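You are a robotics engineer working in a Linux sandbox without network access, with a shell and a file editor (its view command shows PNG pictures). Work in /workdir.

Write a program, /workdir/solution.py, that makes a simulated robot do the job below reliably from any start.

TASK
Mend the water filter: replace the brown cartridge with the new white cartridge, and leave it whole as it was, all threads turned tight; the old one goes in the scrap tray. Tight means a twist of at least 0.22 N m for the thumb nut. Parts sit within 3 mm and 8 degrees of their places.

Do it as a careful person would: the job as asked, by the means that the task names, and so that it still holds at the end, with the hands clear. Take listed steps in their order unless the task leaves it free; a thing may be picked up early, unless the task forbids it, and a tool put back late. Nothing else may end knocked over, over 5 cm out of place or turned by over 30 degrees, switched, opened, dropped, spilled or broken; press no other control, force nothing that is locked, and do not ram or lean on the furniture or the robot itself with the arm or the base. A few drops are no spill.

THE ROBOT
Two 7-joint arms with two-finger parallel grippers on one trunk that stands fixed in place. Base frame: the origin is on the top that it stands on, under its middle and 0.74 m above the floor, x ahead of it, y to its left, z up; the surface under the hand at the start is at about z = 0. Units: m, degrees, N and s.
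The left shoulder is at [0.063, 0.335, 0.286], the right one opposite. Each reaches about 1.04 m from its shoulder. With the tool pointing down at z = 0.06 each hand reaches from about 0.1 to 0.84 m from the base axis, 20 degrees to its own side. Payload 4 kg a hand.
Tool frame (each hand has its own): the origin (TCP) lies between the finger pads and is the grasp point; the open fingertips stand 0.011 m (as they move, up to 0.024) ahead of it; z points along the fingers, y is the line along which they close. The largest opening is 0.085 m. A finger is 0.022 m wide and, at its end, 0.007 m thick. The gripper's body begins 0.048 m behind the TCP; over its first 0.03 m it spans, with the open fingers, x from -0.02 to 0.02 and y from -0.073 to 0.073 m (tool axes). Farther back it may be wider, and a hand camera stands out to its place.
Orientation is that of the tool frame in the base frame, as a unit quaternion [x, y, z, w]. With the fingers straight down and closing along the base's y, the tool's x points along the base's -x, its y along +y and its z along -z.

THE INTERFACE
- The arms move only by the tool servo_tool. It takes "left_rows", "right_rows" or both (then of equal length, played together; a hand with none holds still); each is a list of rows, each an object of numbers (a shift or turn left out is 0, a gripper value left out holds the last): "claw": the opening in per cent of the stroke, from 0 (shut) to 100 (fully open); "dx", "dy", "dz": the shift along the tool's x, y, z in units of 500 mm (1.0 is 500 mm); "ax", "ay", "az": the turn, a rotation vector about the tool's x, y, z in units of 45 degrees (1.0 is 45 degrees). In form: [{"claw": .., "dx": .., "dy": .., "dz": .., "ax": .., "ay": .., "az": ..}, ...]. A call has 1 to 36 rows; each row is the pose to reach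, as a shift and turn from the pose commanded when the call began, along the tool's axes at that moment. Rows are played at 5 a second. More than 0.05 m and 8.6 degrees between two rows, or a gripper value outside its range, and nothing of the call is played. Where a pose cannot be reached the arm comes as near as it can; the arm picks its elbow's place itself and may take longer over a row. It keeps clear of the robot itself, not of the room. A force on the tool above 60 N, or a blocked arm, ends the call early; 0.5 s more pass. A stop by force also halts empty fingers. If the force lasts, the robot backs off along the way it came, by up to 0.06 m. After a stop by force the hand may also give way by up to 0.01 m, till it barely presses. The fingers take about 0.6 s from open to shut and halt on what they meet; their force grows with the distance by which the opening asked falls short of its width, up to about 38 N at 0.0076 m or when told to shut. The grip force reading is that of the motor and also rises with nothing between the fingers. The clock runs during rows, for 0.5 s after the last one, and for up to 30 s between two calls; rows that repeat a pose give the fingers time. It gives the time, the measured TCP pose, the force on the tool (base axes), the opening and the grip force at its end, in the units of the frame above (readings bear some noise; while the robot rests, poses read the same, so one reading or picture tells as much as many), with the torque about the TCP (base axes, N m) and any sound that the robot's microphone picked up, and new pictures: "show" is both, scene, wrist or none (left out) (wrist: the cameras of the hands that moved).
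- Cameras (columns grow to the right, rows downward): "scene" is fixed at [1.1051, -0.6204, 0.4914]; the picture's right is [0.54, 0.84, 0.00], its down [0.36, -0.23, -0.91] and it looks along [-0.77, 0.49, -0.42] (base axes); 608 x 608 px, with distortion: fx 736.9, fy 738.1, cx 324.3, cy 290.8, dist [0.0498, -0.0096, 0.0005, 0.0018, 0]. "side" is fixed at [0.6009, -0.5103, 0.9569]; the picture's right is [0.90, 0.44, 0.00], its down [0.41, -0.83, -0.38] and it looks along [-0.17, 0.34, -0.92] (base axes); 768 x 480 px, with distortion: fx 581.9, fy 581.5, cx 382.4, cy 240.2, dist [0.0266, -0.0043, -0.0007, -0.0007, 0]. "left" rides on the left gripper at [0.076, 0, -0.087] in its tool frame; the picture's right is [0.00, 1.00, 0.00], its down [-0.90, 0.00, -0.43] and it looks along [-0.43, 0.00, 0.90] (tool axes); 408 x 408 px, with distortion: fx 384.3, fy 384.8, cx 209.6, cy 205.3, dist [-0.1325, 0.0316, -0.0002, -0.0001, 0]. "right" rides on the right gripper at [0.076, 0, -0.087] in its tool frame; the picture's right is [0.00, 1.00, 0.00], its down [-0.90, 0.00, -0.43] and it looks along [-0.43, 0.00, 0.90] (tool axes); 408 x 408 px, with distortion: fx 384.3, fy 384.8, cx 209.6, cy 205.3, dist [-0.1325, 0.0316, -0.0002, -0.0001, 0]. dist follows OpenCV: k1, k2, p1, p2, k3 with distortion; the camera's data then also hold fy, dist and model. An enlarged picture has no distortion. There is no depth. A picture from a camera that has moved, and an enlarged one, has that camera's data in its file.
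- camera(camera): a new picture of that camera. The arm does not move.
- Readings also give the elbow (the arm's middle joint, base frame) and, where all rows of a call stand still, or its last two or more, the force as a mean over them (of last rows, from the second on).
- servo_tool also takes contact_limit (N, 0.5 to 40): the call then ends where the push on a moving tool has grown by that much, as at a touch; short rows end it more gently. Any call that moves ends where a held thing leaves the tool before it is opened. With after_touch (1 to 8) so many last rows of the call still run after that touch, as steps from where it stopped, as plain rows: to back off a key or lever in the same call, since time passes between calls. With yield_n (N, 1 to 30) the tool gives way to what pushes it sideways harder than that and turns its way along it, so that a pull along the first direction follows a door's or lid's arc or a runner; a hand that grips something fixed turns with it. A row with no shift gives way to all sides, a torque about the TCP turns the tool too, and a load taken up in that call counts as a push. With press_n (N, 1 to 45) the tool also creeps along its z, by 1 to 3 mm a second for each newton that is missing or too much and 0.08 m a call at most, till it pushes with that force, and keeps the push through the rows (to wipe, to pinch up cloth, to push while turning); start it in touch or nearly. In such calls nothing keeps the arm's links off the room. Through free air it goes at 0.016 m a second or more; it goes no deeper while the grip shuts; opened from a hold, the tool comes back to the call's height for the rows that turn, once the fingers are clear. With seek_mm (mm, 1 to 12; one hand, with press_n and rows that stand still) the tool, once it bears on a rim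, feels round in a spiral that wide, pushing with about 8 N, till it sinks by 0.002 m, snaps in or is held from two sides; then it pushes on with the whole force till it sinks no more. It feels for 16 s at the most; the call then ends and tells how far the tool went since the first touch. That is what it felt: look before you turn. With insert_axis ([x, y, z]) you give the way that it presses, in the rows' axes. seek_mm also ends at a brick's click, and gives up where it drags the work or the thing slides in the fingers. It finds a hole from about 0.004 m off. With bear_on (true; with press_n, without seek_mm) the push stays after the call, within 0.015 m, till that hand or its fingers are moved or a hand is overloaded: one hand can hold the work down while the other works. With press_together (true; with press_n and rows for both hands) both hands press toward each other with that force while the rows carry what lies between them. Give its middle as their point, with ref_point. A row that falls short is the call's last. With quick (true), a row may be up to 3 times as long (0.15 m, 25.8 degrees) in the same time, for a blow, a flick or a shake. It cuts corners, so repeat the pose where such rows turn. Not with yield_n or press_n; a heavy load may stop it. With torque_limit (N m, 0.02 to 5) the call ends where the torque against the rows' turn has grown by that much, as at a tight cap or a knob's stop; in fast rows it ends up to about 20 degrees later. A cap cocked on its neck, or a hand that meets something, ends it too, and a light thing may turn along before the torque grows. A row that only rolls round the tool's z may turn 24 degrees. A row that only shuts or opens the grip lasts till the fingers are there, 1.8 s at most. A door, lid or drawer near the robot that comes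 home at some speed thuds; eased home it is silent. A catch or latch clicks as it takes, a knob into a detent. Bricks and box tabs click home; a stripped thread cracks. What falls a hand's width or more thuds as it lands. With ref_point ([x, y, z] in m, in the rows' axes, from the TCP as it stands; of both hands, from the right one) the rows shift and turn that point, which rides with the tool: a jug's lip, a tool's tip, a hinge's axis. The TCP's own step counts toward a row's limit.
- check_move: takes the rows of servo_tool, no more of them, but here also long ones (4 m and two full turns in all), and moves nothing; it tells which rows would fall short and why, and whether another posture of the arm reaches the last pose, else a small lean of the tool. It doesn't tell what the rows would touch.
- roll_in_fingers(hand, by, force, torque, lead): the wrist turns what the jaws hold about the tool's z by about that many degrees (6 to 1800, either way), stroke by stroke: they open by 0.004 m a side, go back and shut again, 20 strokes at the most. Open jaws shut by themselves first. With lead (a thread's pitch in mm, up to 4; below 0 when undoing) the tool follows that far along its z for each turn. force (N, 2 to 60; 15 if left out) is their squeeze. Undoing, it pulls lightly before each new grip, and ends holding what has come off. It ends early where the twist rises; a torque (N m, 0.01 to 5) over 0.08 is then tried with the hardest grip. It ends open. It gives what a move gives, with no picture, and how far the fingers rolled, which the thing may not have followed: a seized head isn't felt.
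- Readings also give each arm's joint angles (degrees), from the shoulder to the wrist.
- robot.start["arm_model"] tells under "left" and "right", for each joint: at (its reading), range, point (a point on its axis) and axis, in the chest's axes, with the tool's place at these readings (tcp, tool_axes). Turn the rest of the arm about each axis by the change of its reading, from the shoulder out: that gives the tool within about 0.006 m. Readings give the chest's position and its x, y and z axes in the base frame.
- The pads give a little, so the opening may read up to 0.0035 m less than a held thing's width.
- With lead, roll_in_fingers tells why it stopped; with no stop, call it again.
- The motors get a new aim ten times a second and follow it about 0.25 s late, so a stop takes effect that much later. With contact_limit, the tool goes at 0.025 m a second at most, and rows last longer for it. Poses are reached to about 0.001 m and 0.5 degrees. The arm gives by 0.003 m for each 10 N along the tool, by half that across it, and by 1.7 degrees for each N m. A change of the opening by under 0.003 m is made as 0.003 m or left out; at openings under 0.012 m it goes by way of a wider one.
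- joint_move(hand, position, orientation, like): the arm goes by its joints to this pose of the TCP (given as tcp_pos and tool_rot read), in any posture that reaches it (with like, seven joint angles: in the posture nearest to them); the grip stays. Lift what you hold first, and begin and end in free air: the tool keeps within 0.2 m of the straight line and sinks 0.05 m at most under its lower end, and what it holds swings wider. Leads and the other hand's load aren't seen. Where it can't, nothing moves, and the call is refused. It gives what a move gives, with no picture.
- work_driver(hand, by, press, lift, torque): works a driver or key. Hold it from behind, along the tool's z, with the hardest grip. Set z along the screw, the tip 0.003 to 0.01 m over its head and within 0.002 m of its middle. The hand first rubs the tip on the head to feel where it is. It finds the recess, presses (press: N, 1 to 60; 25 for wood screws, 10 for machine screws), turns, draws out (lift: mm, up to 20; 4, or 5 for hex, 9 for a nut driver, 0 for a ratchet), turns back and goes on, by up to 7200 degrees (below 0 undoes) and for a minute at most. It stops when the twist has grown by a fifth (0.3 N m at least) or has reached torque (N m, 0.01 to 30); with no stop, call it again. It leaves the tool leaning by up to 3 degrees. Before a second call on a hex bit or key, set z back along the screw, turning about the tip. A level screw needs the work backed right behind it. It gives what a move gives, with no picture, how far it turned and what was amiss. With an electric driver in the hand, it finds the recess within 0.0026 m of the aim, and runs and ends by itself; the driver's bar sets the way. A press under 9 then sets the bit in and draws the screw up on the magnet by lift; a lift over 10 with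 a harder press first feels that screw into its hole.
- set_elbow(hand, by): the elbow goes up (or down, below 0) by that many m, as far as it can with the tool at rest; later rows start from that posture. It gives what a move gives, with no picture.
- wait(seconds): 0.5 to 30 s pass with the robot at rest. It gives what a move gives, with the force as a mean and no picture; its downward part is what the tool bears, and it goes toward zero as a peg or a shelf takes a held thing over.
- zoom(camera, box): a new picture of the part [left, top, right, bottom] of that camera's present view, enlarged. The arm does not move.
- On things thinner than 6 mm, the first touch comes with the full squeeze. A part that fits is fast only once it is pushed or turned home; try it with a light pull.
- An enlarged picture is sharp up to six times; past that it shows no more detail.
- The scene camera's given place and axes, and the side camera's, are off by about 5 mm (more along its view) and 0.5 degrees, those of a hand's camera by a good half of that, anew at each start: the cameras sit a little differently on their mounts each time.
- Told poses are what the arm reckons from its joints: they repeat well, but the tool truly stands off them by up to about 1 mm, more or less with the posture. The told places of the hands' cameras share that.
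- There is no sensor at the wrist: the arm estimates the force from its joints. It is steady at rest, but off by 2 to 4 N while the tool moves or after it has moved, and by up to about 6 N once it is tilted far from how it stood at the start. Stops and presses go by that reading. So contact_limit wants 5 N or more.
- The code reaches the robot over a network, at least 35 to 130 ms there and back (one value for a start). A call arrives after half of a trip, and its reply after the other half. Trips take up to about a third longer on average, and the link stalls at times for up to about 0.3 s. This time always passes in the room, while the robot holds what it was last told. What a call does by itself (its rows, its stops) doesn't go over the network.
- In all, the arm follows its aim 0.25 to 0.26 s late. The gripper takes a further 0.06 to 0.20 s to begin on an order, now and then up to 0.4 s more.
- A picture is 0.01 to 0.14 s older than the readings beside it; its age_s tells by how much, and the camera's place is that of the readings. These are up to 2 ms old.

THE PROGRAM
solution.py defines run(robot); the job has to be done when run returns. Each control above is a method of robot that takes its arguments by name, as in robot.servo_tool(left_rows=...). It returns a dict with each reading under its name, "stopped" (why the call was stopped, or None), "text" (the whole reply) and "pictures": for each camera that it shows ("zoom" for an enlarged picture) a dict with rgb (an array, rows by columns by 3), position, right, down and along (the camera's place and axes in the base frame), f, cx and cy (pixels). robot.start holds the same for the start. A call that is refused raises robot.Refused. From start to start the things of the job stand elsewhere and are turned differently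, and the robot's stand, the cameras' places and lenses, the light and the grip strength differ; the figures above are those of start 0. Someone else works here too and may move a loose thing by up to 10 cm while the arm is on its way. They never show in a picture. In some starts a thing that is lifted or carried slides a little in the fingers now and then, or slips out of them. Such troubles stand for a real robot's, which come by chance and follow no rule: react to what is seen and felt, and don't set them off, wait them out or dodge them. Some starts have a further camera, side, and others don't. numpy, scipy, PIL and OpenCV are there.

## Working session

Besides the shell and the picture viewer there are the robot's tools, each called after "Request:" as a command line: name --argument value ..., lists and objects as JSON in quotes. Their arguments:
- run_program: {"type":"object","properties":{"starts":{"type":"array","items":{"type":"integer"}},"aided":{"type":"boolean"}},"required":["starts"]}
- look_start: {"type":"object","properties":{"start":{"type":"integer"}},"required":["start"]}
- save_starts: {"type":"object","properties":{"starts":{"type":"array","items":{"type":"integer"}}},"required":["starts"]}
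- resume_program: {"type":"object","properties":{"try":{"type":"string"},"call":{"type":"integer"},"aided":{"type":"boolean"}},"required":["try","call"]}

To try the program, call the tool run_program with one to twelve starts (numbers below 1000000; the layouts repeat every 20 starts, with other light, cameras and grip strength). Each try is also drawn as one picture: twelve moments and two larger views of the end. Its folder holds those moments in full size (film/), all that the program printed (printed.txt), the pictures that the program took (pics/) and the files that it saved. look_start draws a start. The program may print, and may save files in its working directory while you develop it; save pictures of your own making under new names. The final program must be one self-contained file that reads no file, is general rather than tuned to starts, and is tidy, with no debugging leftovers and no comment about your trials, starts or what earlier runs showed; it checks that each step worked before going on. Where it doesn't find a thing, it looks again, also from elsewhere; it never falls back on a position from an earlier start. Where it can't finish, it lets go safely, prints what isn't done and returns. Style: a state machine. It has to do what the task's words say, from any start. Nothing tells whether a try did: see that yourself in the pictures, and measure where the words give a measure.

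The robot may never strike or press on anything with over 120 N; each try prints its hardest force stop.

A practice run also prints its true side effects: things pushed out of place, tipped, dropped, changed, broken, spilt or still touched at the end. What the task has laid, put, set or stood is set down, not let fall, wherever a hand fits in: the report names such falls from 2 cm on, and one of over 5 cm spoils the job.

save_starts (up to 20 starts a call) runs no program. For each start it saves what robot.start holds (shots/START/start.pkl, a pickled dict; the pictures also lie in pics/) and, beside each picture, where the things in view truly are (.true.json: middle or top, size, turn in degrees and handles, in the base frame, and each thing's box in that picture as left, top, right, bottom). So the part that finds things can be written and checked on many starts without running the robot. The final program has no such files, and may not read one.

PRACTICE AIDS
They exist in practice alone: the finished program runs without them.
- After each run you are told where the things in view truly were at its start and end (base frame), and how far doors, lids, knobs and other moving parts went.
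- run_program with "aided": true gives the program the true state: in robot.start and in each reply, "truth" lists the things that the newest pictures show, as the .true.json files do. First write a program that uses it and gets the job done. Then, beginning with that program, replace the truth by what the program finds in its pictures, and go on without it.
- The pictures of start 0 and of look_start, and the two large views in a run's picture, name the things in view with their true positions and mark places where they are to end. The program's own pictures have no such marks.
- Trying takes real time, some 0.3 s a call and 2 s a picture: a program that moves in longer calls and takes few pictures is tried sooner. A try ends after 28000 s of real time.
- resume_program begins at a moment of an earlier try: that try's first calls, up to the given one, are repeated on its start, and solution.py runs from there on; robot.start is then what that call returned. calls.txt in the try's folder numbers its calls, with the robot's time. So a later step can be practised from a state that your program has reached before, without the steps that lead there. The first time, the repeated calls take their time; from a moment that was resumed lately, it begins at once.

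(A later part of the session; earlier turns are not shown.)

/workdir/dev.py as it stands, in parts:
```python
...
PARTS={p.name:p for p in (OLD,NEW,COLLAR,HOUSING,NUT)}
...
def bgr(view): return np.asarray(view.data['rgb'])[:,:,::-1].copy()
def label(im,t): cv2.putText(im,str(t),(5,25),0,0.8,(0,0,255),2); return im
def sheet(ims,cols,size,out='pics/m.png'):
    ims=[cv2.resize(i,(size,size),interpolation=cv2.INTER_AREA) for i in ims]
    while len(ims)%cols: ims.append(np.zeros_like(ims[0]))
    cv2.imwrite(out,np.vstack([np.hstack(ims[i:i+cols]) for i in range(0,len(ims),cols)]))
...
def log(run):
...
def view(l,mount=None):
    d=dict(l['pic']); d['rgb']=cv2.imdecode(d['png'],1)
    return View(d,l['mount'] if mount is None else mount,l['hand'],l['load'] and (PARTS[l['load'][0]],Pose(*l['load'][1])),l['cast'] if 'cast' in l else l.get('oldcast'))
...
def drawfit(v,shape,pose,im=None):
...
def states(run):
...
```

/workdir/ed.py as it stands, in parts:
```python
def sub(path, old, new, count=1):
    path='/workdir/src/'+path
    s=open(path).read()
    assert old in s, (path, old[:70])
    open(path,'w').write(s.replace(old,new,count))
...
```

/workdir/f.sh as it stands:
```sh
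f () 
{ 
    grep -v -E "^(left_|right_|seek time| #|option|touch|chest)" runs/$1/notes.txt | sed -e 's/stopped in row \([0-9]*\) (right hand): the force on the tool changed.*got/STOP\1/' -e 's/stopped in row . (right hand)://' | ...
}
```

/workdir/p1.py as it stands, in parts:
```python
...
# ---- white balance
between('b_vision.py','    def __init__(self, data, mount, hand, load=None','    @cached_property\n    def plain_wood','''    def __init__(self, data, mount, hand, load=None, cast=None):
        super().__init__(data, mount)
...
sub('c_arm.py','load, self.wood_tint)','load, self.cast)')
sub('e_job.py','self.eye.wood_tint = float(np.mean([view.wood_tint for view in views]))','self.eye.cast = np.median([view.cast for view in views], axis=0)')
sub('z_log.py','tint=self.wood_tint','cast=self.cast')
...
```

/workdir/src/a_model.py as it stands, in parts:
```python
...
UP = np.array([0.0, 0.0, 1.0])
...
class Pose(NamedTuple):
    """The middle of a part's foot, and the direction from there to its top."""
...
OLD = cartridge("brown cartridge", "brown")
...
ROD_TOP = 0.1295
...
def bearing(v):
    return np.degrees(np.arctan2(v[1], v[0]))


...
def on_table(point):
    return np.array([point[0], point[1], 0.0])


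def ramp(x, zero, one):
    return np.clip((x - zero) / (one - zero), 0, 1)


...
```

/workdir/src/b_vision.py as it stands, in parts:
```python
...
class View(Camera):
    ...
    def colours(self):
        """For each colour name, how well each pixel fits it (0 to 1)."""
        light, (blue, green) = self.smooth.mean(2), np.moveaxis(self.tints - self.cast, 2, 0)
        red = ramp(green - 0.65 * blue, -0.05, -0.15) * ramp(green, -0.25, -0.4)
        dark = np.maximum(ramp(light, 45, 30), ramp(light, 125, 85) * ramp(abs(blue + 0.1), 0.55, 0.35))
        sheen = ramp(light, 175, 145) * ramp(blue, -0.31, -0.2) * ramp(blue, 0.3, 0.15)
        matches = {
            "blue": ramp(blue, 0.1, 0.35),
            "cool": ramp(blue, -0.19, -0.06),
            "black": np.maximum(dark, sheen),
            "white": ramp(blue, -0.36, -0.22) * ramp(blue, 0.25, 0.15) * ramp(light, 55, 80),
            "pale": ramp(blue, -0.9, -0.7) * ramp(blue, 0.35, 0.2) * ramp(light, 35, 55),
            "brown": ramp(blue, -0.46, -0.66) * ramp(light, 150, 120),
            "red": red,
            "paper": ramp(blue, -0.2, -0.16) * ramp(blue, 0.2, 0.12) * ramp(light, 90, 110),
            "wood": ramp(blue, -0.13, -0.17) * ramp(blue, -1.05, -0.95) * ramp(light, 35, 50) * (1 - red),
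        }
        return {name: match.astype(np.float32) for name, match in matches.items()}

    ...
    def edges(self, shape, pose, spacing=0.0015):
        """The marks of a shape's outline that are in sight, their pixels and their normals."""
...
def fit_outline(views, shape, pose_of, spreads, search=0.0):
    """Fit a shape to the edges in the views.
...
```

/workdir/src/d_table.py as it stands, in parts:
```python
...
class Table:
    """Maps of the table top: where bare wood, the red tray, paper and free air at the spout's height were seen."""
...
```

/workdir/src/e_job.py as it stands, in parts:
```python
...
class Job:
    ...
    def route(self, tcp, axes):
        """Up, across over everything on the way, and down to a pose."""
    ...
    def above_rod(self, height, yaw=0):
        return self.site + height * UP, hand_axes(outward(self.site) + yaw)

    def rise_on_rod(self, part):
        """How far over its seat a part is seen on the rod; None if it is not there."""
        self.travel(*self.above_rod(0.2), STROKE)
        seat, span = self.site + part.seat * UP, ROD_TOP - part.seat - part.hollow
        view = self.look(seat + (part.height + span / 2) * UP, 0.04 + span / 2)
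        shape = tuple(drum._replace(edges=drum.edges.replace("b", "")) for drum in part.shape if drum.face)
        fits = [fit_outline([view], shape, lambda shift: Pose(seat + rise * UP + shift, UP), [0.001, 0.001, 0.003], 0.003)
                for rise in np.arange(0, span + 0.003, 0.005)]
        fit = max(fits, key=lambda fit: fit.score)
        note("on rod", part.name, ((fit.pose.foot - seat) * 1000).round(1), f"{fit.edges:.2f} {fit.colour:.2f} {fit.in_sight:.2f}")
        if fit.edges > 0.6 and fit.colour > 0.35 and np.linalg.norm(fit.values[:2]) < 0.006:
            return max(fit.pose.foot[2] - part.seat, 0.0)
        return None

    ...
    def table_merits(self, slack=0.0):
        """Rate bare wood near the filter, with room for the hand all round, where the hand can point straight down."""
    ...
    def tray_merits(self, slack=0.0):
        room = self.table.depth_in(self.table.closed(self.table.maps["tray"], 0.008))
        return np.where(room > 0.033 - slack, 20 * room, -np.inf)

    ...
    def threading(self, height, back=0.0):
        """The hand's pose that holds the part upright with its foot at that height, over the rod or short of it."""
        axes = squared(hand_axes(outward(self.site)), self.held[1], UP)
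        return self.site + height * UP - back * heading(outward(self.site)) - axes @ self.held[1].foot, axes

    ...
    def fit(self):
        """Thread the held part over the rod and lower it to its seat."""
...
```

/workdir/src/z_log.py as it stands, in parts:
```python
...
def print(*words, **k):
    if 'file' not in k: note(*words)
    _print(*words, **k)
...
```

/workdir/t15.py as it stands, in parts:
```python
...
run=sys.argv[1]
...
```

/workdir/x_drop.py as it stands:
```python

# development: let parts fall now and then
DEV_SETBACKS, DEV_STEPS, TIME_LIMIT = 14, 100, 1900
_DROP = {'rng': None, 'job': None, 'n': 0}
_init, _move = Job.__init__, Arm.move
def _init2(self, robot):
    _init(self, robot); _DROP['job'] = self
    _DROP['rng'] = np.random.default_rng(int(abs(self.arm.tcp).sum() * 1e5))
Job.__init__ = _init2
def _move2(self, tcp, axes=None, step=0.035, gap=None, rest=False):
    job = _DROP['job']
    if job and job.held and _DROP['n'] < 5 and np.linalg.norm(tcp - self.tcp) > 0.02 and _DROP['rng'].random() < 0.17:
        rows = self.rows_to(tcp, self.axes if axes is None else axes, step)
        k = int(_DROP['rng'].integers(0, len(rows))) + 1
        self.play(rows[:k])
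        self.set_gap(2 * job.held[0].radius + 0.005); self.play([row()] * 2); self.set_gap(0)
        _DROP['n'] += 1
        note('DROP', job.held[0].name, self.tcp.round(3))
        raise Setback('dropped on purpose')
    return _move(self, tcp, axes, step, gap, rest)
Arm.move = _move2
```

View /workdir/pics/m.png

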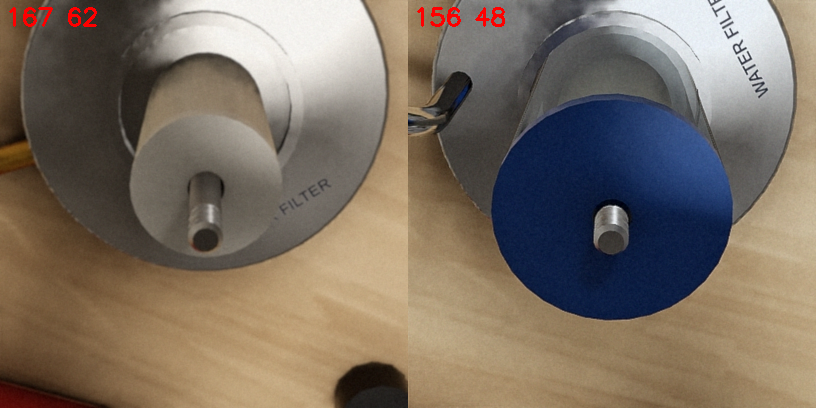

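```bash
cd /workdir && python3 - <<'E'
from ed import *
sub('b_vision.py','''        dark = np.maximum(ramp(light, 45, 30), ramp(light, 125, 85) * ramp(abs(blue + 0.1), 0.55, 0.35))
''','''        dark = np.maximum(ramp(light, 45, 30) * ramp(blue, 0.8, 0.6),
                          ramp(light, 125, 85) * ramp(abs(blue + 0.1), 0.55, 0.35))
''')
sub('e_job.py','if fit.edges > 0.6 and fit.colour > 0.35 and np.linalg','if fit.edges > 0.7 and fit.colour > 0.35 and np.linalg')
E
python3 t28.py | head -3; ./mk.sh x_drop.py; python3 - <<'E'
# smoke test of the planning code without the robot
from dev import *
import types
S=states('022_start165'); L=log('022_start165')
d=[s for s in S if s[1]=='FIT'][0][2]
job=object.__new__(Job); job.__dict__.update(d['plain']); job.rise=0
job.arm=object.__new__(Arm); job.arm.side='right'; job.arm.reply=d['reply']; job.arm.tcp,job.arm.axes=d['arm']
job.table=Table([view(l) for l in L[:3]]); job.stack=[PARTS[n] for n in d['stack']]; job.loose={PARTS[n]:q and Pose(*q) for n,q in d['loose'].items()}
job.held=(PARTS[d['held'][0]],Pose(*d['held'][1]))
t=time.time(); print(job.arm.tcp,[p for p,_ in job.route(*job.threading(ROD_TOP+0.016,0.034))],time.time()-t)
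job.held=None; job.arm.tcp,job.arm.axes=job.above_rod(0.21,-120)
print([(p,round(bearing(a[:,0]))) for p,a in job.route(*job.above_rod(0.19,60))])
print(np.isfinite(job.tray_merits()).sum(),np.isfinite(job.table_merits()).sum())
E
```

```text
143 #39 white 0.5/0 e0.98 | #47 seali -0.0/-0 e0.97 | #67 housi 0.2/1 e1.00 | #76 housi 0.2/1 e1.00, thumb -0.2/1 e0.93
149 #17 housi 0.6/1 e0.98 | #41 white 1.4/0 e0.98 | #48 seali -0.0/-0 e0.97 | #85 housi 0.2/1 e0.99 | #94 housi 0.2/1 e1.00, thumb 1.3/1 e0.98
156 #34 white 1.2/0 e0.99 | #41 seali -0.0/-0 e0.97 | #48 seali 24.0/-0 e0.61, housi 0.5/1 e1.00 | #58 housi 0.6/1 e0.99, thumb 0.0/1 e0.98
[ 0.38 -0.22  0.1 ] [array([ 0.38, -0.22,  0.23]), array([ 0.52, -0.11,  0.23]), array([ 0.52, -0.11,  0.22])] 0.028419971466064453
[(array([ 0.56, -0.09,  0.21]), -95), (array([ 0.56, -0.09,  0.2 ]), -5), (array([ 0.56, -0.09,  0.19]), 85), (array([ 0.56, -0.09,  0.19]), 85)]
269 1445
```

Request:
run_program --starts '[174,177,179,181,183,190]' --aided true

```text
start 174: the program ran to its end; ended at 1010 s after 630 calls; force stops 0; side effects: none; picture: runs/025_start174/film.png
truly, at the start (base frame, m): filter base middle [0.555, -0.107, 0.065], turned -25.0 degrees; white cartridge middle [0.799, -0.064, 0.048], turned 65.0 degrees; sealing collar middle [0.556, -0.114, 0.105], turned -25.0 degrees; filter housing middle [0.556, -0.114, 0.07], turned -25.0 degrees; thumb nut middle [0.556, -0.114, 0.127], turned -25.0 degrees; brown cartridge middle [0.556, -0.114, 0.06], turned -25.0 degrees; scrap top [0.271, -0.075, 0.004], turned 2.0 degrees; filter leaflet middle [0.53, 0.115, 0.133], turned 0.0 degrees; scrap tray middle [0.271, -0.075, 0.015], turned 2.0 degrees; teal shorts middle [0.524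, 0.322, 0.031], its own corners (two of the hem, then the upper outer ends) [[0.491, 0.269, 0.001], [0.591, 0.23, 0.001], [0.593, 0.406, 0.001], [0.462, 0.349, 0.002]], the middle of its top edge [0.439, 0.407, 0.001], 20% lying open
truly, at the end (base frame, m): filter base middle [0.553, -0.108, 0.065], turned -23.0 degrees; white cartridge middle [0.554, -0.116, 0.06], turned -82.0 degrees; sealing collar middle [0.554, -0.115, 0.105], turned -64.0 degrees; filter housing middle [0.624, -0.008, 0.029], turned 80.0 degrees; thumb nut middle [0.52, -0.267, 0.01], turned -91.0 degrees; brown cartridge middle [0.275, -0.078, 0.042], turned 14.0 degrees; scrap top [0.271, -0.076, 0.004], turned 2.0 degrees; small blue board middle [0.785, -0.095, 0.005], turned 15.0 degrees; teal shorts middle [0.524, 0.322, 0.031], its own corners (two of the hem, then the upper outer ends) [[0.491, 0.269, 0.001], [0.591, 0.23, 0.001], [0.593, 0.406, 0.001], [0.462, 0.349, 0.002]], the middle of its top edge [0.439, 0.407, 0.001], 20% lying open; filter leaflet middle [0.53, 0.117, 0.133], turned 0.0 degrees
Setback in TAKE_OFF: dropped on purpose
Setback in TAKE_OFF: dropped on purpose
Setback in SURVEY: dropped on purpose
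Setback in DISCARD: dropped on purpose
Setback in PARK: dropped on purpose
Setback in FETCH: the hand met something on its way to the housing
Setback in FETCH: the hand met something on its way to the housing
Setback in FETCH: the hand met something on its way to the housing
Setback in FETCH: the hand met something on its way to the housing
Setback in FETCH: the hand met something on its way to the housing
Setback in FETCH: the hand met something on its way to the housing
Setback in FETCH: the hand met something on its way to the housing
Setback in FETCH: the hand met something on its way to the housing
Setback in FETCH: the hand met something on its way to the housing
Setback in FETCH: the hand met something on its way to the housing
Not done: the housing is not fitted; the thumb nut is not fitted; the thumb nut is not tight

start 177: the program ran to its end; ended at 1150 s after 672 calls; force stops 0; side effects: wf scrap was pushed out of place; picture: runs/025_start177/film.png
truly, at the start (base frame, m): filter base middle [0.415, -0.164, 0.065], turned 14.0 degrees; white cartridge middle [0.629, -0.143, 0.048], turned -5.0 degrees; sealing collar middle [0.42, -0.169, 0.105], turned 14.0 degrees; filter housing middle [0.42, -0.169, 0.07], turned 14.0 degrees; thumb nut middle [0.42, -0.169, 0.127], turned 14.0 degrees; brown cartridge middle [0.42, -0.169, 0.06], turned 14.0 degrees; scrap top [0.145, -0.085, 0.004], turned 14.0 degrees; filter leaflet middle [0.43, 0.115, 0.133], turned 0.0 degrees
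truly, at the end (base frame, m): filter base middle [0.416, -0.166, 0.065], turned 13.0 degrees; white cartridge middle [0.421, -0.17, 0.06], turned 5.0 degrees; sealing collar middle [0.42, -0.171, 0.105], turned -2.0 degrees; filter housing middle [0.421, -0.171, 0.07], turned -163.0 degrees; thumb nut middle [0.421, -0.171, 0.127], turned 82.0 degrees; brown cartridge middle [0.556, -0.159, 0.042], turned -157.0 degrees; scrap top [0.56, -0.171, 0.004], turned -71.0 degrees; scrap tray middle [0.56, -0.171, 0.015], turned -71.0 degrees; small blue board middle [0.682, -0.078, 0.005], turned 2.0 degrees; drip hose middle [0.73, 0.025, 0.003]; drip hose middle [0.73, 0.078, 0.003]; hose connector middle [0.824, 0.008, 0.007], turned -89.0 degrees; hose connector middle [0.824, 0.042, 0.007], turned 89.0 degrees; filter leaflet middle [0.43, 0.117, 0.133], turned -1.0 degrees; hose connector middle [0.824, 0.061, 0.007], turned -89.0 degrees; hose connector middle [0.824, 0.095, 0.007], turned 89.0 degrees
Setback in PARK: dropped on purpose
Setback in TAKE_OFF: dropped on purpose
Setback in PARK: dropped on purpose
Setback in FIT: dropped on purpose
Setback in FIT: dropped on purpose
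Setback in FETCH: the fingers missed the thumb nut
Setback in FETCH: the brown cartridge is not where it was
Setback in FETCH: the brown cartridge is not where it was
Setback in FETCH: the brown cartridge is not where it was
Setback in FETCH: the brown cartridge is not where it was
Done: the white cartridge is in, the thumb nut is tight and the brown cartridge is in the scrap tray.

start 179: the program ran to its end; ended at 1605 s after 706 calls; force stops 0; side effects: wf candle on the floor; wf worn was dropped, not set down; picture: runs/025_start179/film.png
truly, at the start (base frame, m): filter base middle [0.407, -0.178, 0.065], turned 28.0 degrees; white cartridge middle [0.658, -0.191, 0.048], turned -19.0 degrees; sealing collar middle [0.413, -0.182, 0.105], turned 28.0 degrees; filter housing middle [0.413, -0.182, 0.07], turned 28.0 degrees; thumb nut middle [0.413, -0.182, 0.127], turned 28.0 degrees; brown cartridge middle [0.413, -0.182, 0.06], turned 28.0 degrees; scrap top [0.141, -0.139, 0.004], turned 29.0 degrees; filter leaflet middle [0.38, 0.065, 0.133], turned 0.0 degrees; small blue board middle [0.618, -0.138, 0.005], turned 8.0 degrees
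truly, at the end (base frame, m): filter base middle [0.407, -0.178, 0.065], turned 29.0 degrees; white cartridge middle [-0.083, -0.971, -0.72], turned -121.0 degrees; sealing collar middle [0.635, -0.298, 0.007], turned 4.0 degrees; filter housing middle [0.352, -0.327, 0.048], turned 6.0 degrees; thumb nut middle [0.54, -0.279, 0.01], turned 81.0 degrees; brown cartridge middle [0.414, -0.182, 0.06], turned 34.0 degrees; scrap top [0.139, -0.138, 0.004], turned 30.0 degrees; small blue board middle [0.618, -0.138, 0.005], turned 8.0 degrees; drip hose middle [0.68, -0.025, 0.003]; teal shorts middle [0.374, 0.272, 0.031], its own corners (two of the hem, then the upper outer ends) [[0.341, 0.219, 0.001], [0.441, 0.181, 0.004], [0.443, 0.356, 0.001], [0.312, 0.299, 0.002]], the middle of its top edge [0.289, 0.357, 0.001], 20% lying open; hose connector middle [0.774, -0.042, 0.007], turned -89.0 degrees; filter leaflet middle [0.378, 0.095, 0.133], turned 3.0 degrees; drip hose middle [0.68, 0.028, 0.003]; hose connector middle [0.774, -0.008, 0.007], turned 89.0 degrees; hose connector middle [0.774, 0.011, 0.007], turned -89.0 degrees
Setback in PARK: dropped on purpose
Setback in PARK: stopped in row 4 (right hand): the held thing left the tool; the commanded pose is now the measured one
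Setback in DISCARD: dropped on purpose
Setback in FIND: the brown cartridge is not to be seen
Setback in FIND: the brown cartridge is not to be seen
Setback in FETCH: dropped on purpose
Setback in FIT: dropped on purpose
Setback in FETCH: the white cartridge is not where it was
Setback in FETCH: the white cartridge is not where it was
Setback in FETCH: the white cartridge is not where it was
Setback in FETCH: the white cartridge is not where it was
Setback in FETCH: the white cartridge is not where it was
Setback in FETCH: the white cartridge is not where it was
Setback in FETCH: the white cartridge is not where it was
Setback in FETCH: the white cartridge is not where it was
Not done: the white cartridge is not fitted; the sealing collar is not fitted; the housing is not fitted; the thumb nut is not fitted; the thumb nut is not tight

start 181: the program ran to its end; ended at 1204 s after 720 calls; force stops 0; side effects: none; picture: runs/025_start181/film.png
truly, at the start (base frame, m): filter base middle [0.5, -0.208, 0.065], turned -41.0 degrees; white cartridge middle [0.722, -0.104, 0.048], turned 136.0 degrees; sealing collar middle [0.499, -0.215, 0.105], turned -41.0 degrees; filter housing middle [0.499, -0.215, 0.07], turned -41.0 degrees; thumb nut middle [0.499, -0.215, 0.127], turned -41.0 degrees; brown cartridge middle [0.499, -0.215, 0.06], turned -41.0 degrees; scrap top [0.287, -0.079, 0.004], turned 6.0 degrees; filter leaflet middle [0.533, 0.112, 0.133], turned 0.0 degrees; scrap tray middle [0.287, -0.079, 0.015], turned 6.0 degrees
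truly, at the end (base frame, m): filter base middle [0.509, -0.206, 0.065], turned -45.0 degrees; white cartridge middle [0.507, -0.212, 0.06], turned 78.0 degrees; sealing collar middle [0.507, -0.213, 0.105], turned 155.0 degrees; filter housing middle [0.507, -0.212, 0.07], turned -40.0 degrees; thumb nut middle [0.507, -0.213, 0.127], turned -106.0 degrees; brown cartridge middle [0.278, -0.08, 0.042], turned -6.0 degrees; scrap top [0.287, -0.079, 0.004], turned 6.0 degrees; scrap tray middle [0.287, -0.079, 0.015], turned 6.0 degrees; filter leaflet middle [0.533, 0.112, 0.133], turned 0.0 degrees; teal shorts middle [0.524, 0.322, 0.031], its own corners (two of the hem, then the upper outer ends) [[0.491, 0.269, 0.001], [0.591, 0.23, 0.001], [0.593, 0.406, 0.001], [0.462, 0.349, 0.002]], the middle of its top edge [0.439, 0.407, 0.001], 20% lying open
Setback in PARK: dropped on purpose
Setback in FETCH: dropped on purpose
Setback in PARK: dropped on purpose
Setback in FETCH: the fingers missed the white cartridge
Setback in FIT: dropped on purpose
Setback in FETCH: the hand met something on its way to the sealing collar
Setback in FETCH: the hand met something on its way to the sealing collar
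Setback in FETCH: the hand met something on its way to the sealing collar
Setback in FETCH: the hand met something on its way to the sealing collar
Setback in FETCH: the hand met something on its way to the sealing collar
Setback in FETCH: the hand met something on its way to the sealing collar
Setback in FETCH: the hand met something on its way to the sealing collar
Setback in PARK: dropped on purpose
Done: the white cartridge is in, the thumb nut is tight and the brown cartridge is in the scrap tray.

start 183: the program ran to its end; ended at 1636 s after 701 calls; force stops 0; side effects: wf housing on the floor; picture: runs/025_start183/film.png
truly, at the start (base frame, m): filter base middle [0.427, -0.169, 0.065], turned -58.0 degrees; white cartridge middle [0.715, -0.255, 0.019], turned 180.0 degrees; sealing collar middle [0.423, -0.175, 0.105], turned -58.0 degrees; filter housing middle [0.423, -0.175, 0.07], turned -58.0 degrees; thumb nut middle [0.423, -0.175, 0.127], turned -58.0 degrees; brown cartridge middle [0.423, -0.175, 0.06], turned -58.0 degrees; scrap top [0.194, -0.164, 0.004], turned -11.0 degrees; filter leaflet middle [0.43, 0.065, 0.133], turned 0.0 degrees; drip hose middle [0.73, 0.028, 0.003]; drip hose middle [0.73, -0.025, 0.003]; small blue board middle [0.698, -0.131, 0.005], turned -2.0 degrees; teal shorts middle [0.424, 0.272, 0.031], its own corners (two of the hem, then the upper outer ends) [[0.391, 0.219, 0.001], [0.491, 0.18, 0.001], [0.493, 0.356, 0.001], [0.362, 0.299, 0.002]], the middle of its top edge [0.339, 0.357, 0.001], 20% lying open; hose connector middle [0.824, 0.011, 0.007], turned -89.0 degrees; hose connector middle [0.824, -0.008, 0.007], turned 89.0 degrees; hose connector middle [0.824,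 0.045, 0.007], turned 89.0 degrees; hose connector middle [0.824, -0.042, 0.007], turned -89.0 degrees
truly, at the end (base frame, m): filter base middle [0.42, -0.17, 0.065], turned -56.0 degrees; white cartridge middle [0.417, -0.176, 0.06], turned -19.0 degrees; sealing collar middle [0.417, -0.177, 0.105], turned -54.0 degrees; filter housing middle [0.068, -0.422, -0.711], turned 137.0 degrees; thumb nut middle [0.593, -0.259, 0.01], turned 113.0 degrees; brown cartridge middle [0.216, -0.159, 0.042], turned 59.0 degrees; scrap top [0.194, -0.164, 0.004], turned -11.0 degrees; small blue board middle [0.698, -0.131, 0.005], turned -2.0 degrees; teal shorts middle [0.424, 0.272, 0.031], its own corners (two of the hem, then the upper outer ends) [[0.391, 0.219, 0.001], [0.491, 0.18, 0.001], [0.493, 0.356, 0.001], [0.362, 0.299, 0.002]], the middle of its top edge [0.339, 0.357, 0.001], 20% lying open; drip hose middle [0.73, -0.025, 0.003]; filter leaflet middle [0.43, 0.065, 0.133], turned 0.0 degrees; hose connector middle [0.824, -0.042, 0.007], turned -89.0 degrees; drip hose middle [0.73, 0.028, 0.003]; hose connector middle [0.824, -0.008, 0.007], turned 89.0 degrees
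Setback in PARK: dropped on purpose
Setback in FETCH: the white cartridge is not where it was
Setback in FIT: dropped on purpose
Setback in FIT: dropped on purpose
Setback in FIND: the housing is not to be seen
Setback in FIND: the housing is not to be seen
Setback in FIND: the housing is not to be seen
Setback in FIND: the housing is not to be seen
Setback in FIND: the housing is not to be seen
Setback in FIND: the housing is not to be seen
Setback in FIND: the housing is not to be seen
Setback in FIND: the housing is not to be seen
Setback in FIND: the housing is not to be seen
Setback in FIND: the housing is not to be seen
Setback in FIND: the housing is not to be seen
Not done: the housing is not fitted; the thumb nut is not fitted; the thumb nut is not tight

start 190: the program ran to its end; ended at 1098 s after 667 calls; force stops 0; side effects: none; picture: runs/025_start190/film.png
truly, at the start (base frame, m): filter base middle [0.546, -0.157, 0.065], turned 8.0 degrees; white cartridge middle [0.796, -0.036, 0.048], turned 45.0 degrees; sealing collar middle [0.551, -0.162, 0.105], turned 8.0 degrees; filter housing middle [0.551, -0.162, 0.07], turned 8.0 degrees; thumb nut middle [0.551, -0.162, 0.127], turned 8.0 degrees; brown cartridge middle [0.551, -0.162, 0.06], turned 8.0 degrees; scrap top [0.286, -0.094, 0.004], turned -7.0 degrees; filter leaflet middle [0.536, 0.106, 0.133], turned -2.0 degrees; scrap tray middle [0.286, -0.094, 0.015], turned -7.0 degrees; teal shorts middle [0.524, 0.322, 0.031], its own corners (two of the hem, then the upper outer ends) [[0.491, 0.269, 0.001], [0.591, 0.23, 0.001], [0.593, 0.406, 0.001], [0.462, 0.349, 0.002]], the middle of its top edge [0.439, 0.407, 0.001], 20% lying open; small blue board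 middle [0.768, -0.087, 0.005], turned 1.0 degrees; drip hose middle [0.83, 0.025, 0.003]; drip hose middle [0.83, 0.078, 0.003]
truly, at the end (base frame, m): filter base middle [0.546, -0.159, 0.065], turned 6.0 degrees; white cartridge middle [0.551, -0.164, 0.06], turned -134.0 degrees; sealing collar middle [0.55, -0.164, 0.105], turned -128.0 degrees; filter housing middle [0.55, -0.164, 0.07], turned 7.0 degrees; thumb nut middle [0.55, -0.165, 0.127], turned 49.0 degrees; brown cartridge middle [0.324, -0.058, 0.04], turned 10.0 degrees; scrap top [0.288, -0.091, 0.004], turned -6.0 degrees; scrap tray middle [0.288, -0.091, 0.015], turned -6.0 degrees; filter leaflet middle [0.536, 0.106, 0.133], turned -2.0 degrees; teal shorts middle [0.524, 0.322, 0.031], its own corners (two of the hem, then the upper outer ends) [[0.491, 0.269, 0.001], [0.591, 0.23, 0.001], [0.593, 0.406, 0.001], [0.462, 0.349, 0.002]], the middle of its top edge [0.439, 0.407, 0.001], 20% lying open
Setback in PARK: dropped on purpose
Setback in PARK: dropped on purpose
Setback in PARK: dropped on purpose
Setback in TAKE_OFF: stopped in row 5 (right hand): the held thing left the tool; the commanded pose is now the measured one
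Setback in FIND: the brown cartridge seems to be on the rod
Setback in FIND: the brown cartridge seems to be on the rod
Setback in FIND: the brown cartridge seems to be on the rod
Setback in FIND: the brown cartridge seems to be on the rod
Setback in FIND: the brown cartridge seems to be on the rod
Setback in DISCARD: dropped on purpose
Setback in PARK: dropped on purpose
Done: the white cartridge is in, the thumb nut is tight and the brown cartridge is in the scrap tray.
```

```bash
cd /workdir && . ./f.sh; f 025_start177 | sed -n '/TIGHTEN/,$p' | grep -v -E "^(unw|hold|screw|weight)" | head -60; echo; f 025_start177 | grep -n -E "DISCARD|DROP"; cat t18.py t15.py
```

```text
[775] TIGHTEN call 484 #70
   stopped: the twist at the wrist rose to the torque asked for #70
   stopped: the twist at the wrist rose to the torque asked for #70
[829] INSPECT call 489 #70
filter 4 [ 420.1 -170.9    0. ] 0.82 1.00 #71
on rod thumb nut [-0.1  0.1 -0. ] 0.96 1.00 1.00 #72
search brown cartridge [ 0.573 -0.188  0.022] 0.61 0.96 0.93 0.80 1.00 #75
[844] FETCH call 498 #75
loose brown cartridge [ 572.5 -187.7   15.7] [0.99 0.1  0.  ] 0.33 0.00 1.00 #76
Setback in FETCH: the brown cartridge is not where it was #77
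[854] RECOVER call 503 #77
[859] FIND call 505 #77
search brown cartridge [ 0.595 -0.174  0.024] 0.58 1.00 None #79
search brown cartridge [ 0.596 -0.185  0.035] 0.47 0.99 None #80
search brown cartridge [ 0.533 -0.076  0.034] 0.45 1.00 None #81
search brown cartridge [ 0.579 -0.187  0.023] 0.60 1.00 0.95 0.92 1.00 #83
[870] FETCH call 513 #83
loose brown cartridge [ 572.1 -187.4   20. ] [0.99 0.11 0.  ] 0.40 0.00 1.00 #84
Setback in FETCH: the brown cartridge is not where it was #85
[881] RECOVER call 518 #85
   short: ow 3 (row 3: joint 6 at its end (1 is at the shoulder); short by 0.017 m and 0.0 degrees) #85
[896] SURVEY call 522 #85
search filter [ 0.419 -0.171  0.067] 0.81 1.00 0.82 1.00 1.00 #89
[905] FIND call 529 #89
search brown cartridge [ 0.607 -0.169  0.023] 0.49 1.00 None #91
search brown cartridge [ 0.579 -0.182  0.033] 0.61 0.99 0.78 0.95 1.00 #93
search brown cartridge [ 0.579 -0.188  0.023] 0.61 0.99 0.79 0.95 1.00 #94
search brown cartridge [ 0.573 -0.189  0.033] 0.59 0.98 0.74 0.95 1.00 #95
search brown cartridge [ 0.575 -0.091  0.023] 0.64 1.00 0.64 1.00 1.00 #98
search brown cartridge [ 0.581 -0.081  0.023] 0.60 0.99 0.64 1.00 1.00 #99
search brown cartridge [ 0.577 -0.185  0.033] 0.47 0.99 None #100
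search brown cartridge [ 0.606 -0.085  0.023] 0.67 1.00 None #102
search brown cartridge [ 0.57  -0.191  0.023] 0.69 0.93 0.69 0.94 1.00 #103
search brown cartridge [ 0.645 -0.064  0.023] 0.59 1.00 0.69 1.00 1.00 #104
search brown cartridge [ 0.592 -0.172  0.023] 0.67 1.00 0.67 1.00 1.00 #106
search brown cartridge [ 0.599 -0.188  0.034] 0.45 1.00 0.60 1.00 1.00 #107
[959] FETCH call 557 #109
loose brown cartridge [ 574.8 -193.6   23.9] [0.99 0.15 0.  ] 0.35 0.00 1.00 #110
Setback in FETCH: the brown cartridge is not where it was #111
[965] RECOVER call 561 #111
   stopped:  the held thing left the tool; the commanded pose is now the measured one #111
   short: ow 6 (row 6: joint 6 at its end (1 is at the shoulder); short by 0.03 m and 1.0 degrees) #111
[977] SURVEY call 565 #111
search filter [ 0.419 -0.172  0.066] 0.82 1.00 0.79 1.00 1.00 #115
[986] FIND call 572 #115
search brown cartridge [ 0.587 -0.099  0.035] 0.49 1.00 None #117
search brown cartridge [ 0.587 -0.099  0.035] 0.49 1.00 None #118
search brown cartridge [ 0.588 -0.147  0.033] 0.42 1.00 None #119
search brown cartridge [ 0.573 -0.186  0.034] 0.59 0.95 0.99 0.96 1.00 #121
[997] FETCH call 580 #121
loose brown cartridge [ 566.8 -188.3   20.1] [ 1.   -0.01  0.  ] 0.25 0.00 1.00 #122
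Setback in FETCH: the brown cartridge is not where it was #123
[1006] RECOVER call 585 #123
   short: ow 3 (row 3: joint 6 at its end (1 is at the shoulder); short by 0.025 m and 0.0 degrees) #123
[1016] SURVEY call 589 #123
search filter [ 0.418 -0.171  0.066] 0.83 1.00 0.81 1.00 1.00 #127
[1025] FIND call 596 #127
search brown cartridge [ 0.592 -0.208  0.035] 0.76 1.00 0.71 1.00 1.00 #129
search brown cartridge [ 0.471 -0.265  0.023] 0.65 0.90 0.87 0.84 1.00 #130
search brown cartridge [ 0.57  -0.132  0.036] 0.61 1.00 0.64 1.00 1.00 #131

28:DROP housing [ 0.296 -0.068  0.218] #17
36:DROP sealing collar [ 0.42  -0.169  0.14 ] #20
48:DROP sealing collar [ 0.656 -0.24   0.04 ] #25
58:[367] DISCARD call 216 #29
67:DROP white cartridge [ 0.42  -0.171  0.212] #36
79:DROP sealing collar [ 0.421 -0.171  0.167] #42
208:[1126] DISCARD call 654 #146
from dev import *
L=log(sys.argv[1]); idx=[int(a) for a in sys.argv[2].split(',')]
cols=int(sys.argv[3]) if len(sys.argv)>3 else 4
sheet([label(bgr(view(L[i-1])),i) for i in idx],cols,min(408,1280//cols))
from dev import *
run=sys.argv[1]
L=log(run); last={}
for i,l in enumerate(L):
    out=[]
    for name in sys.argv[2:]:
        t=true(l,name)
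        if t:
            k=(tuple(np.round(np.array(t['centre'])*1000).astype(int).tolist()),round(t['yaw']),round(t.get('tilt',0)))
            if last.get(name)!=k: out.append(f'{name} {k}'); last[name]=k
    if out: print(i+1,round(l['time']),l['tag'],*out)
```

```bash
cd /workdir && . ./f.sh; f 025_start190 | sed -n '/held thing left/,/DISCARD/p' | grep -v -E "^(unw|hold|screw|weight)" | head -60; echo ------; f 025_start179 | sed -n '/DISCARD call/,$p' | grep -v -E "^(unw|screw|weight)" | head -70
```

```text
   stopped:  the held thing left the tool; the commanded pose is now the measured one #24
Setback in TAKE_OFF:  the held thing left the tool; the commanded pose is now the measured one #24
[316] RECOVER call 191 #24
[318] FIND call 192 #24
on rod brown cartridge [ 0.7 -2.2  1.6] 0.64 0.99 1.00 #25
search brown cartridge [ 0.334 -0.118  0.034] 0.67 1.00 None #27
search brown cartridge [ 0.366 -0.122  0.034] 0.43 1.00 None #28
search brown cartridge [ 0.258 -0.101  0.034] 0.47 0.93 None #31
search brown cartridge [ 0.318 -0.127  0.034] 0.46 1.00 None #33
search brown cartridge [ 0.35  -0.082  0.023] 0.43 1.00 None #34
search brown cartridge [ 0.326 -0.06   0.034] 0.43 1.00 None #35
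search brown cartridge [ 0.552 -0.165  0.059] 0.82 1.00 None #37
search brown cartridge [0.876 0.041 0.023] 0.54 1.00 None #38
search brown cartridge [0.837 0.023 0.034] 0.46 1.00 None #39
search brown cartridge [ 0.547 -0.166  0.061] 0.64 1.00 0.88 1.00 0.88 #41
Setback in FIND: the brown cartridge seems to be on the rod #41
[363] RECOVER call 216 #41
[367] FIND call 218 #41
on rod brown cartridge [ 0.6 -2.2  1.4] 0.62 0.98 1.00 #42
search brown cartridge [ 0.34  -0.109  0.034] 0.70 1.00 0.61 1.00 0.87 #44
search brown cartridge [ 0.329 -0.117  0.034] 0.46 1.00 None #45
search brown cartridge [ 0.366 -0.121  0.034] 0.43 1.00 None #46
search brown cartridge [ 0.255 -0.066  0.023] 0.43 0.99 None #49
search brown cartridge [ 0.349 -0.081  0.023] 0.47 1.00 None #51
search brown cartridge [ 0.325 -0.059  0.034] 0.43 1.00 None #52
search brown cartridge [ 0.316 -0.134  0.034] 0.43 1.00 None #53
search brown cartridge [ 0.552 -0.165  0.059] 0.82 1.00 None #55
search brown cartridge [ 0.301 -0.139  0.034] 0.58 0.99 None #56
search brown cartridge [0.88  0.043 0.023] 0.49 1.00 None #57
search brown cartridge [ 0.546 -0.165  0.06 ] 0.65 1.00 0.87 1.00 0.89 #59
Setback in FIND: the brown cartridge seems to be on the rod #59
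[412] RECOVER call 243 #59
[420] SURVEY call 247 #59
search filter [ 0.549 -0.166  0.066] 0.65 1.00 0.90 1.00 1.00 #63
[428] FIND call 254 #63
on rod brown cartridge [1.5 0.7 0.5] 0.67 0.92 1.00 #64
search brown cartridge [ 0.356 -0.121  0.034] 0.50 1.00 None #66
search brown cartridge [ 0.258 -0.101  0.034] 0.44 1.00 None #69
search brown cartridge [ 0.336 -0.08   0.023] 0.54 1.00 None #71
search brown cartridge [ 0.321 -0.059  0.034] 0.46 1.00 None #72
search brown cartridge [ 0.325 -0.06   0.034] 0.42 1.00 None #73
search brown cartridge [ 0.553 -0.164  0.059] 0.82 1.00 0.92 1.00 1.00 #75
Setback in FIND: the brown cartridge seems to be on the rod #75
[459] RECOVER call 272 #75
[471] SURVEY call 276 #75
search filter [ 0.55  -0.165  0.066] 0.66 1.00 0.93 1.00 1.00 #79
[479] FIND call 283 #79
on rod brown cartridge [1.8 0.6 0.7] 0.67 0.92 1.00 #80
search brown cartridge [ 0.333 -0.118  0.034] 0.67 1.00 None #82
search brown cartridge [ 0.363 -0.121  0.034] 0.45 1.00 None #83
search brown cartridge [ 0.257 -0.102  0.034] 0.45 1.00 None #86
search brown cartridge [ 0.339 -0.079  0.024] 0.41 1.00 None #87
search brown cartridge [ 0.315 -0.137  0.023] 0.40 1.00 None #88
search brown cartridge [ 0.337 -0.08   0.023] 0.51 1.00 None #90
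search brown cartridge [ 0.321 -0.059  0.034] 0.48 1.00 None #91
search brown cartridge [ 0.325 -0.06   0.034] 0.46 1.00 None #92
search brown cartridge [ 0.553 -0.164  0.059] 0.83 1.00 0.92 1.00 1.00 #94
Setback in FIND: the brown cartridge seems to be on the rod #94
[512] RECOVER call 304 #94
[524] SURVEY call 308 #94
------
[342] DISCARD call 194 #25
DROP brown cartridge [ 0.413 -0.181  0.234] #25
Setback in DISCARD: dropped on purpose #25
[347] RECOVER call 199 #25
[348] FIND call 200 #25
on rod brown cartridge [ 0.2 -0.8  0.1] 0.64 0.93 1.00 #26
search brown cartridge [ 0.189 -0.14   0.023] 0.45 1.00 None #28
search brown cartridge [ 0.129 -0.173  0.034] 0.55 1.00 None #29
search brown cartridge [ 0.124 -0.163  0.023] 0.40 1.00 None #32
search brown cartridge [ 0.108 -0.182  0.023] 0.41 1.00 None #34
search brown cartridge [ 0.767 -0.011  0.022] 0.59 0.58 None #39
Setback in FIND: the brown cartridge is not to be seen #39
[400] RECOVER call 223 #39
[404] FIND call 225 #39
on rod brown cartridge [ 0.4 -0.7  0.1] 0.64 0.95 1.00 #40
search brown cartridge [ 0.209 -0.136  0.034] 0.56 1.00 None #42
search brown cartridge [ 0.189 -0.14   0.023] 0.50 1.00 None #43
search brown cartridge [ 0.132 -0.164  0.023] 0.43 1.00 None #47
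search brown cartridge [ 0.191 -0.136  0.023] 0.49 0.86 None #49
search brown cartridge [ 0.182 -0.164  0.023] 0.56 1.00 None #50
   short: ow 1 (row 1: joint 1 at its end (1 is at the shoulder); short by 0.026 m and 0.0 degrees) #50
search brown cartridge [ 0.775 -0.011  0.023] 0.55 0.55 None #52
search brown cartridge [ 0.766 -0.011  0.022] 0.59 0.58 None #55
Setback in FIND: the brown cartridge is not to be seen #55
[469] RECOVER call 253 #55
[480] SURVEY call 257 #55
search filter [ 0.413 -0.182  0.068] 0.72 1.00 0.80 1.00 1.00 #59
[488] FIND call 264 #59
on rod brown cartridge [1.2 0.5 0.1] 0.69 0.93 1.00 #60
search brown cartridge [ 0.146 -0.164  0.034] 0.55 1.00 None #62
search brown cartridge [ 0.206 -0.137  0.034] 0.51 1.00 None #63
search brown cartridge [ 0.145 -0.165  0.034] 0.46 1.00 None #64
search brown cartridge [ 0.138 -0.165  0.023] 0.41 1.00 None #68
search brown cartridge [ 0.189 -0.158  0.034] 0.40 1.00 None #69
search brown cartridge [ 0.144 -0.161  0.034] 0.40 1.00 None #70
search brown cartridge [ 0.182 -0.163  0.023] 0.65 1.00 None #72
search brown cartridge [ 0.191 -0.135  0.023] 0.52 0.97 0.60 0.77 0.62 #73
search brown cartridge [ 0.185 -0.164  0.034] 0.43 1.00 None #74
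[541] FETCH call 291 #77
loose white cartridge [ 658.4 -191.3   48.4] [0. 0. 1.] 0.96 1.00 1.00 #78
DROP white cartridge [ 0.658 -0.191  0.105] #78
Setback in FETCH: dropped on purpose #78
[564] RECOVER call 306 #78
[566] FIT call 307 #78
filter 0 [ 412.4 -181.7   -0.4] 0.85 1.00 #79
tip [ 1.   0.2 -0. ] 0.87 #80
hold white cartridge [ 0.4 -1.5 95. ] slant 0.0 was [-0.5 -0.  70.3] 0.2 0.98 #81
DROP white cartridge [ 0.413 -0.181  0.237] #81
Setback in FIT: dropped on purpose #81
[576] RECOVER call 317 #81
[578] FIND call 318 #81
on rod white cartridge [ 0.5 -0.5  0.7] 0.62 0.09 1.00 #82
search white cartridge [ 0.713 -0.014  0.034] 0.74 0.39 None #85
search white cartridge [0.595 0.06  0.034] 0.51 0.94 None #86
search white cartridge [ 0.99  -0.404  0.034] 0.47 1.00 None #87
search white cartridge [ 0.432 -0.224  0.053] 0.43 1.00 None #89
search white cartridge [0.296 0.007 0.034] 0.79 1.00 0.73 1.00 0.75 #91
search white cartridge [0.301 0.005 0.034] 0.50 1.00 0.72 1.00 0.64 #92
search white cartridge [0.568 0.007 0.023] 0.43 1.00 0.66 0.96 1.00 #93
search white cartridge [ 0.415 -0.006  0.033] 0.45 1.00 None #95
search white cartridge [0.618 0.09  0.034] 0.44 1.00 None #96
search white cartridge [0.359 0.03  0.034] 0.44 1.00 None #97
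search white cartridge [0.685 0.035 0.034] 0.66 1.00 0.73 1.00 0.63 #101
search white cartridge [ 0.982 -0.043  0.034] 0.42 0.99 None #102
[662] FETCH call 348 #102
loose white cartridge [301.5   7.2  24. ] [0.76 0.64 0.  ] 0.15 0.83 1.00 #103
Setback in FETCH: the white cartridge is not where it was #104
[681] RECOVER call 354 #104
[695] SURVEY call 358 #104
search filter [ 0.413 -0.182  0.067] 0.73 1.00 0.81 1.00 1.00 #108
```

```bash
cd /workdir && cat > t30.py <<'E'
from dev import *
ims=[]
def onrod(run,i,part):
    l=log(run)[i-1]; v=view(l); site=on_table(l['point']); seat=site+part.seat*UP
    shape = tuple(drum._replace(edges=drum.edges.replace("b", "")) for drum in part.shape if drum.face)
    fit=fit_outline([v], shape, lambda shift: Pose(seat + shift, UP), [0.001, 0.001, 0.003], 0.003)
    ims.append(label(drawfit(v,shape,fit.pose),f'{run[-3:]} {i} {fit.edges:.2f}'))
onrod('025_start190',25,OLD); onrod('025_start179',26,OLD)
L=log('025_start177')
for i in (73,74,75,76): ims.append(label(bgr(view(L[i-1])),f'177 {i}'))
sheet(ims,3,408)
E
python3 t30.py; python3 t15.py 025_start177 "scrap tray" "brown cartridge" | head -30;  . ./f.sh; f 025_start177 | sed -n '56,64p'
```

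```text
1 15 map_table/views_from/look brown cartridge ((420, -169, 60), 14, 0)
2 18 map_table/views_from/look scrap tray ((145, -85, 15), 14, 0)
18 283 search/views_from/look scrap tray ((143, -86, 15), 14, 0)
21 310 found_on_rod/rise_on_rod/look brown cartridge ((420, -172, 60), 13, 0)
29 367 take_off/lift_off/check_hold brown cartridge ((420, -173, 182), 13, 0)
30 373 discard/put_down/look brown cartridge ((160, -90, 112), 57, 2)
32 387 fetch/approach/look brown cartridge ((160, -90, 42), 57, 0)
45 473 hooked/fetch/check_hold scrap tray ((148, -85, 27), 14, 9) brown cartridge ((160, -90, 56), 57, 9)
46 481 park/put_down/look scrap tray ((340, -220, 60), -87, 15) brown cartridge ((334, -163, 73), -40, 15)
48 490 fetch/approach/look scrap tray ((334, -210, 31), -88, 14) brown cartridge ((293, -245, 47), -170, 14)
51 515 hooked/fetch/check_hold scrap tray ((331, -213, 60), -85, 13) brown cartridge ((295, -271, 72), 172, 13)
52 523 park/put_down/look scrap tray ((581, -129, 104), -79, 59) brown cartridge ((548, -188, 86), 166, 59)
54 536 fetch/approach/look scrap tray ((598, -133, 60), -74, 90) brown cartridge ((574, -188, 21), 86, 93)
76 854 fetch/approach/look scrap tray ((602, -130, 61), -73, 85) brown cartridge ((573, -187, 23), 80, 95)
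78 861 search/views_from/look scrap tray ((597, -131, 60), -73, 90) brown cartridge ((573, -187, 21), 87, 93)
84 881 fetch/approach/look scrap tray ((602, -129, 61), -73, 85) brown cartridge ((573, -187, 23), 81, 95)
86 898 map_table/views_from/look scrap tray ((597, -133, 60), -73, 90) brown cartridge ((573, -188, 21), 86, 93)
110 965 fetch/approach/look brown cartridge ((573, -188, 21), 87, 93)
112 980 map_table/views_from/look scrap tray ((598, -150, 60), -74, 90) brown cartridge ((570, -192, 21), 81, 93)
122 1006 fetch/approach/look scrap tray ((602, -149, 61), -74, 85) brown cartridge ((570, -192, 23), 76, 94)
123 1006 fetch/approach/look scrap tray ((602, -149, 61), -74, 86)
124 1019 map_table/views_from/look scrap tray ((560, -171, 15), -71, 0) brown cartridge ((470, -266, 20), 1, 90)
142 1083 hooked/fetch/check_hold brown cartridge ((470, -266, 45), 1, 90)
143 1099 park/put_down/look brown cartridge ((280, -158, 83), -131, 180)
145 1112 fetch/approach/look brown cartridge ((268, -116, 38), -131, 180)
146 1126 hooked/fetch/check_hold brown cartridge ((268, -117, 63), -131, 180)
147 1132 discard/put_down/look brown cartridge ((556, -160, 111), -157, 179)
149 1143 over_filter/sight_filter/look brown cartridge ((556, -159, 42), -157, 180)
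weight [-0.9  1.   0.6] #28
hold brown cartridge [-1.8  0.1 69.7] slant 0.9 was [-0.4  0.  69.3] 0.2 1.00 #29
[367] DISCARD call 216 #29
hold brown cartridge [ 0.6  0.1 69. ] slant -0.3 was [-1.8  0.1 69.7] 0.9 1.00 #31
[381] FETCH call 226 #31
loose white cartridge [ 628.9 -142.6   48. ] [0. 0. 1.] 0.93 1.00 1.00 #32
hold white cartridge [ 0.7 -0.6 70.4] slant -0.1 was [ 0.5 -0.  70.7] -0.0 0.98 #33
[401] FIT call 241 #33
filter 0 [ 419.6 -171.5   -0.6] 0.90 1.00 #34
```

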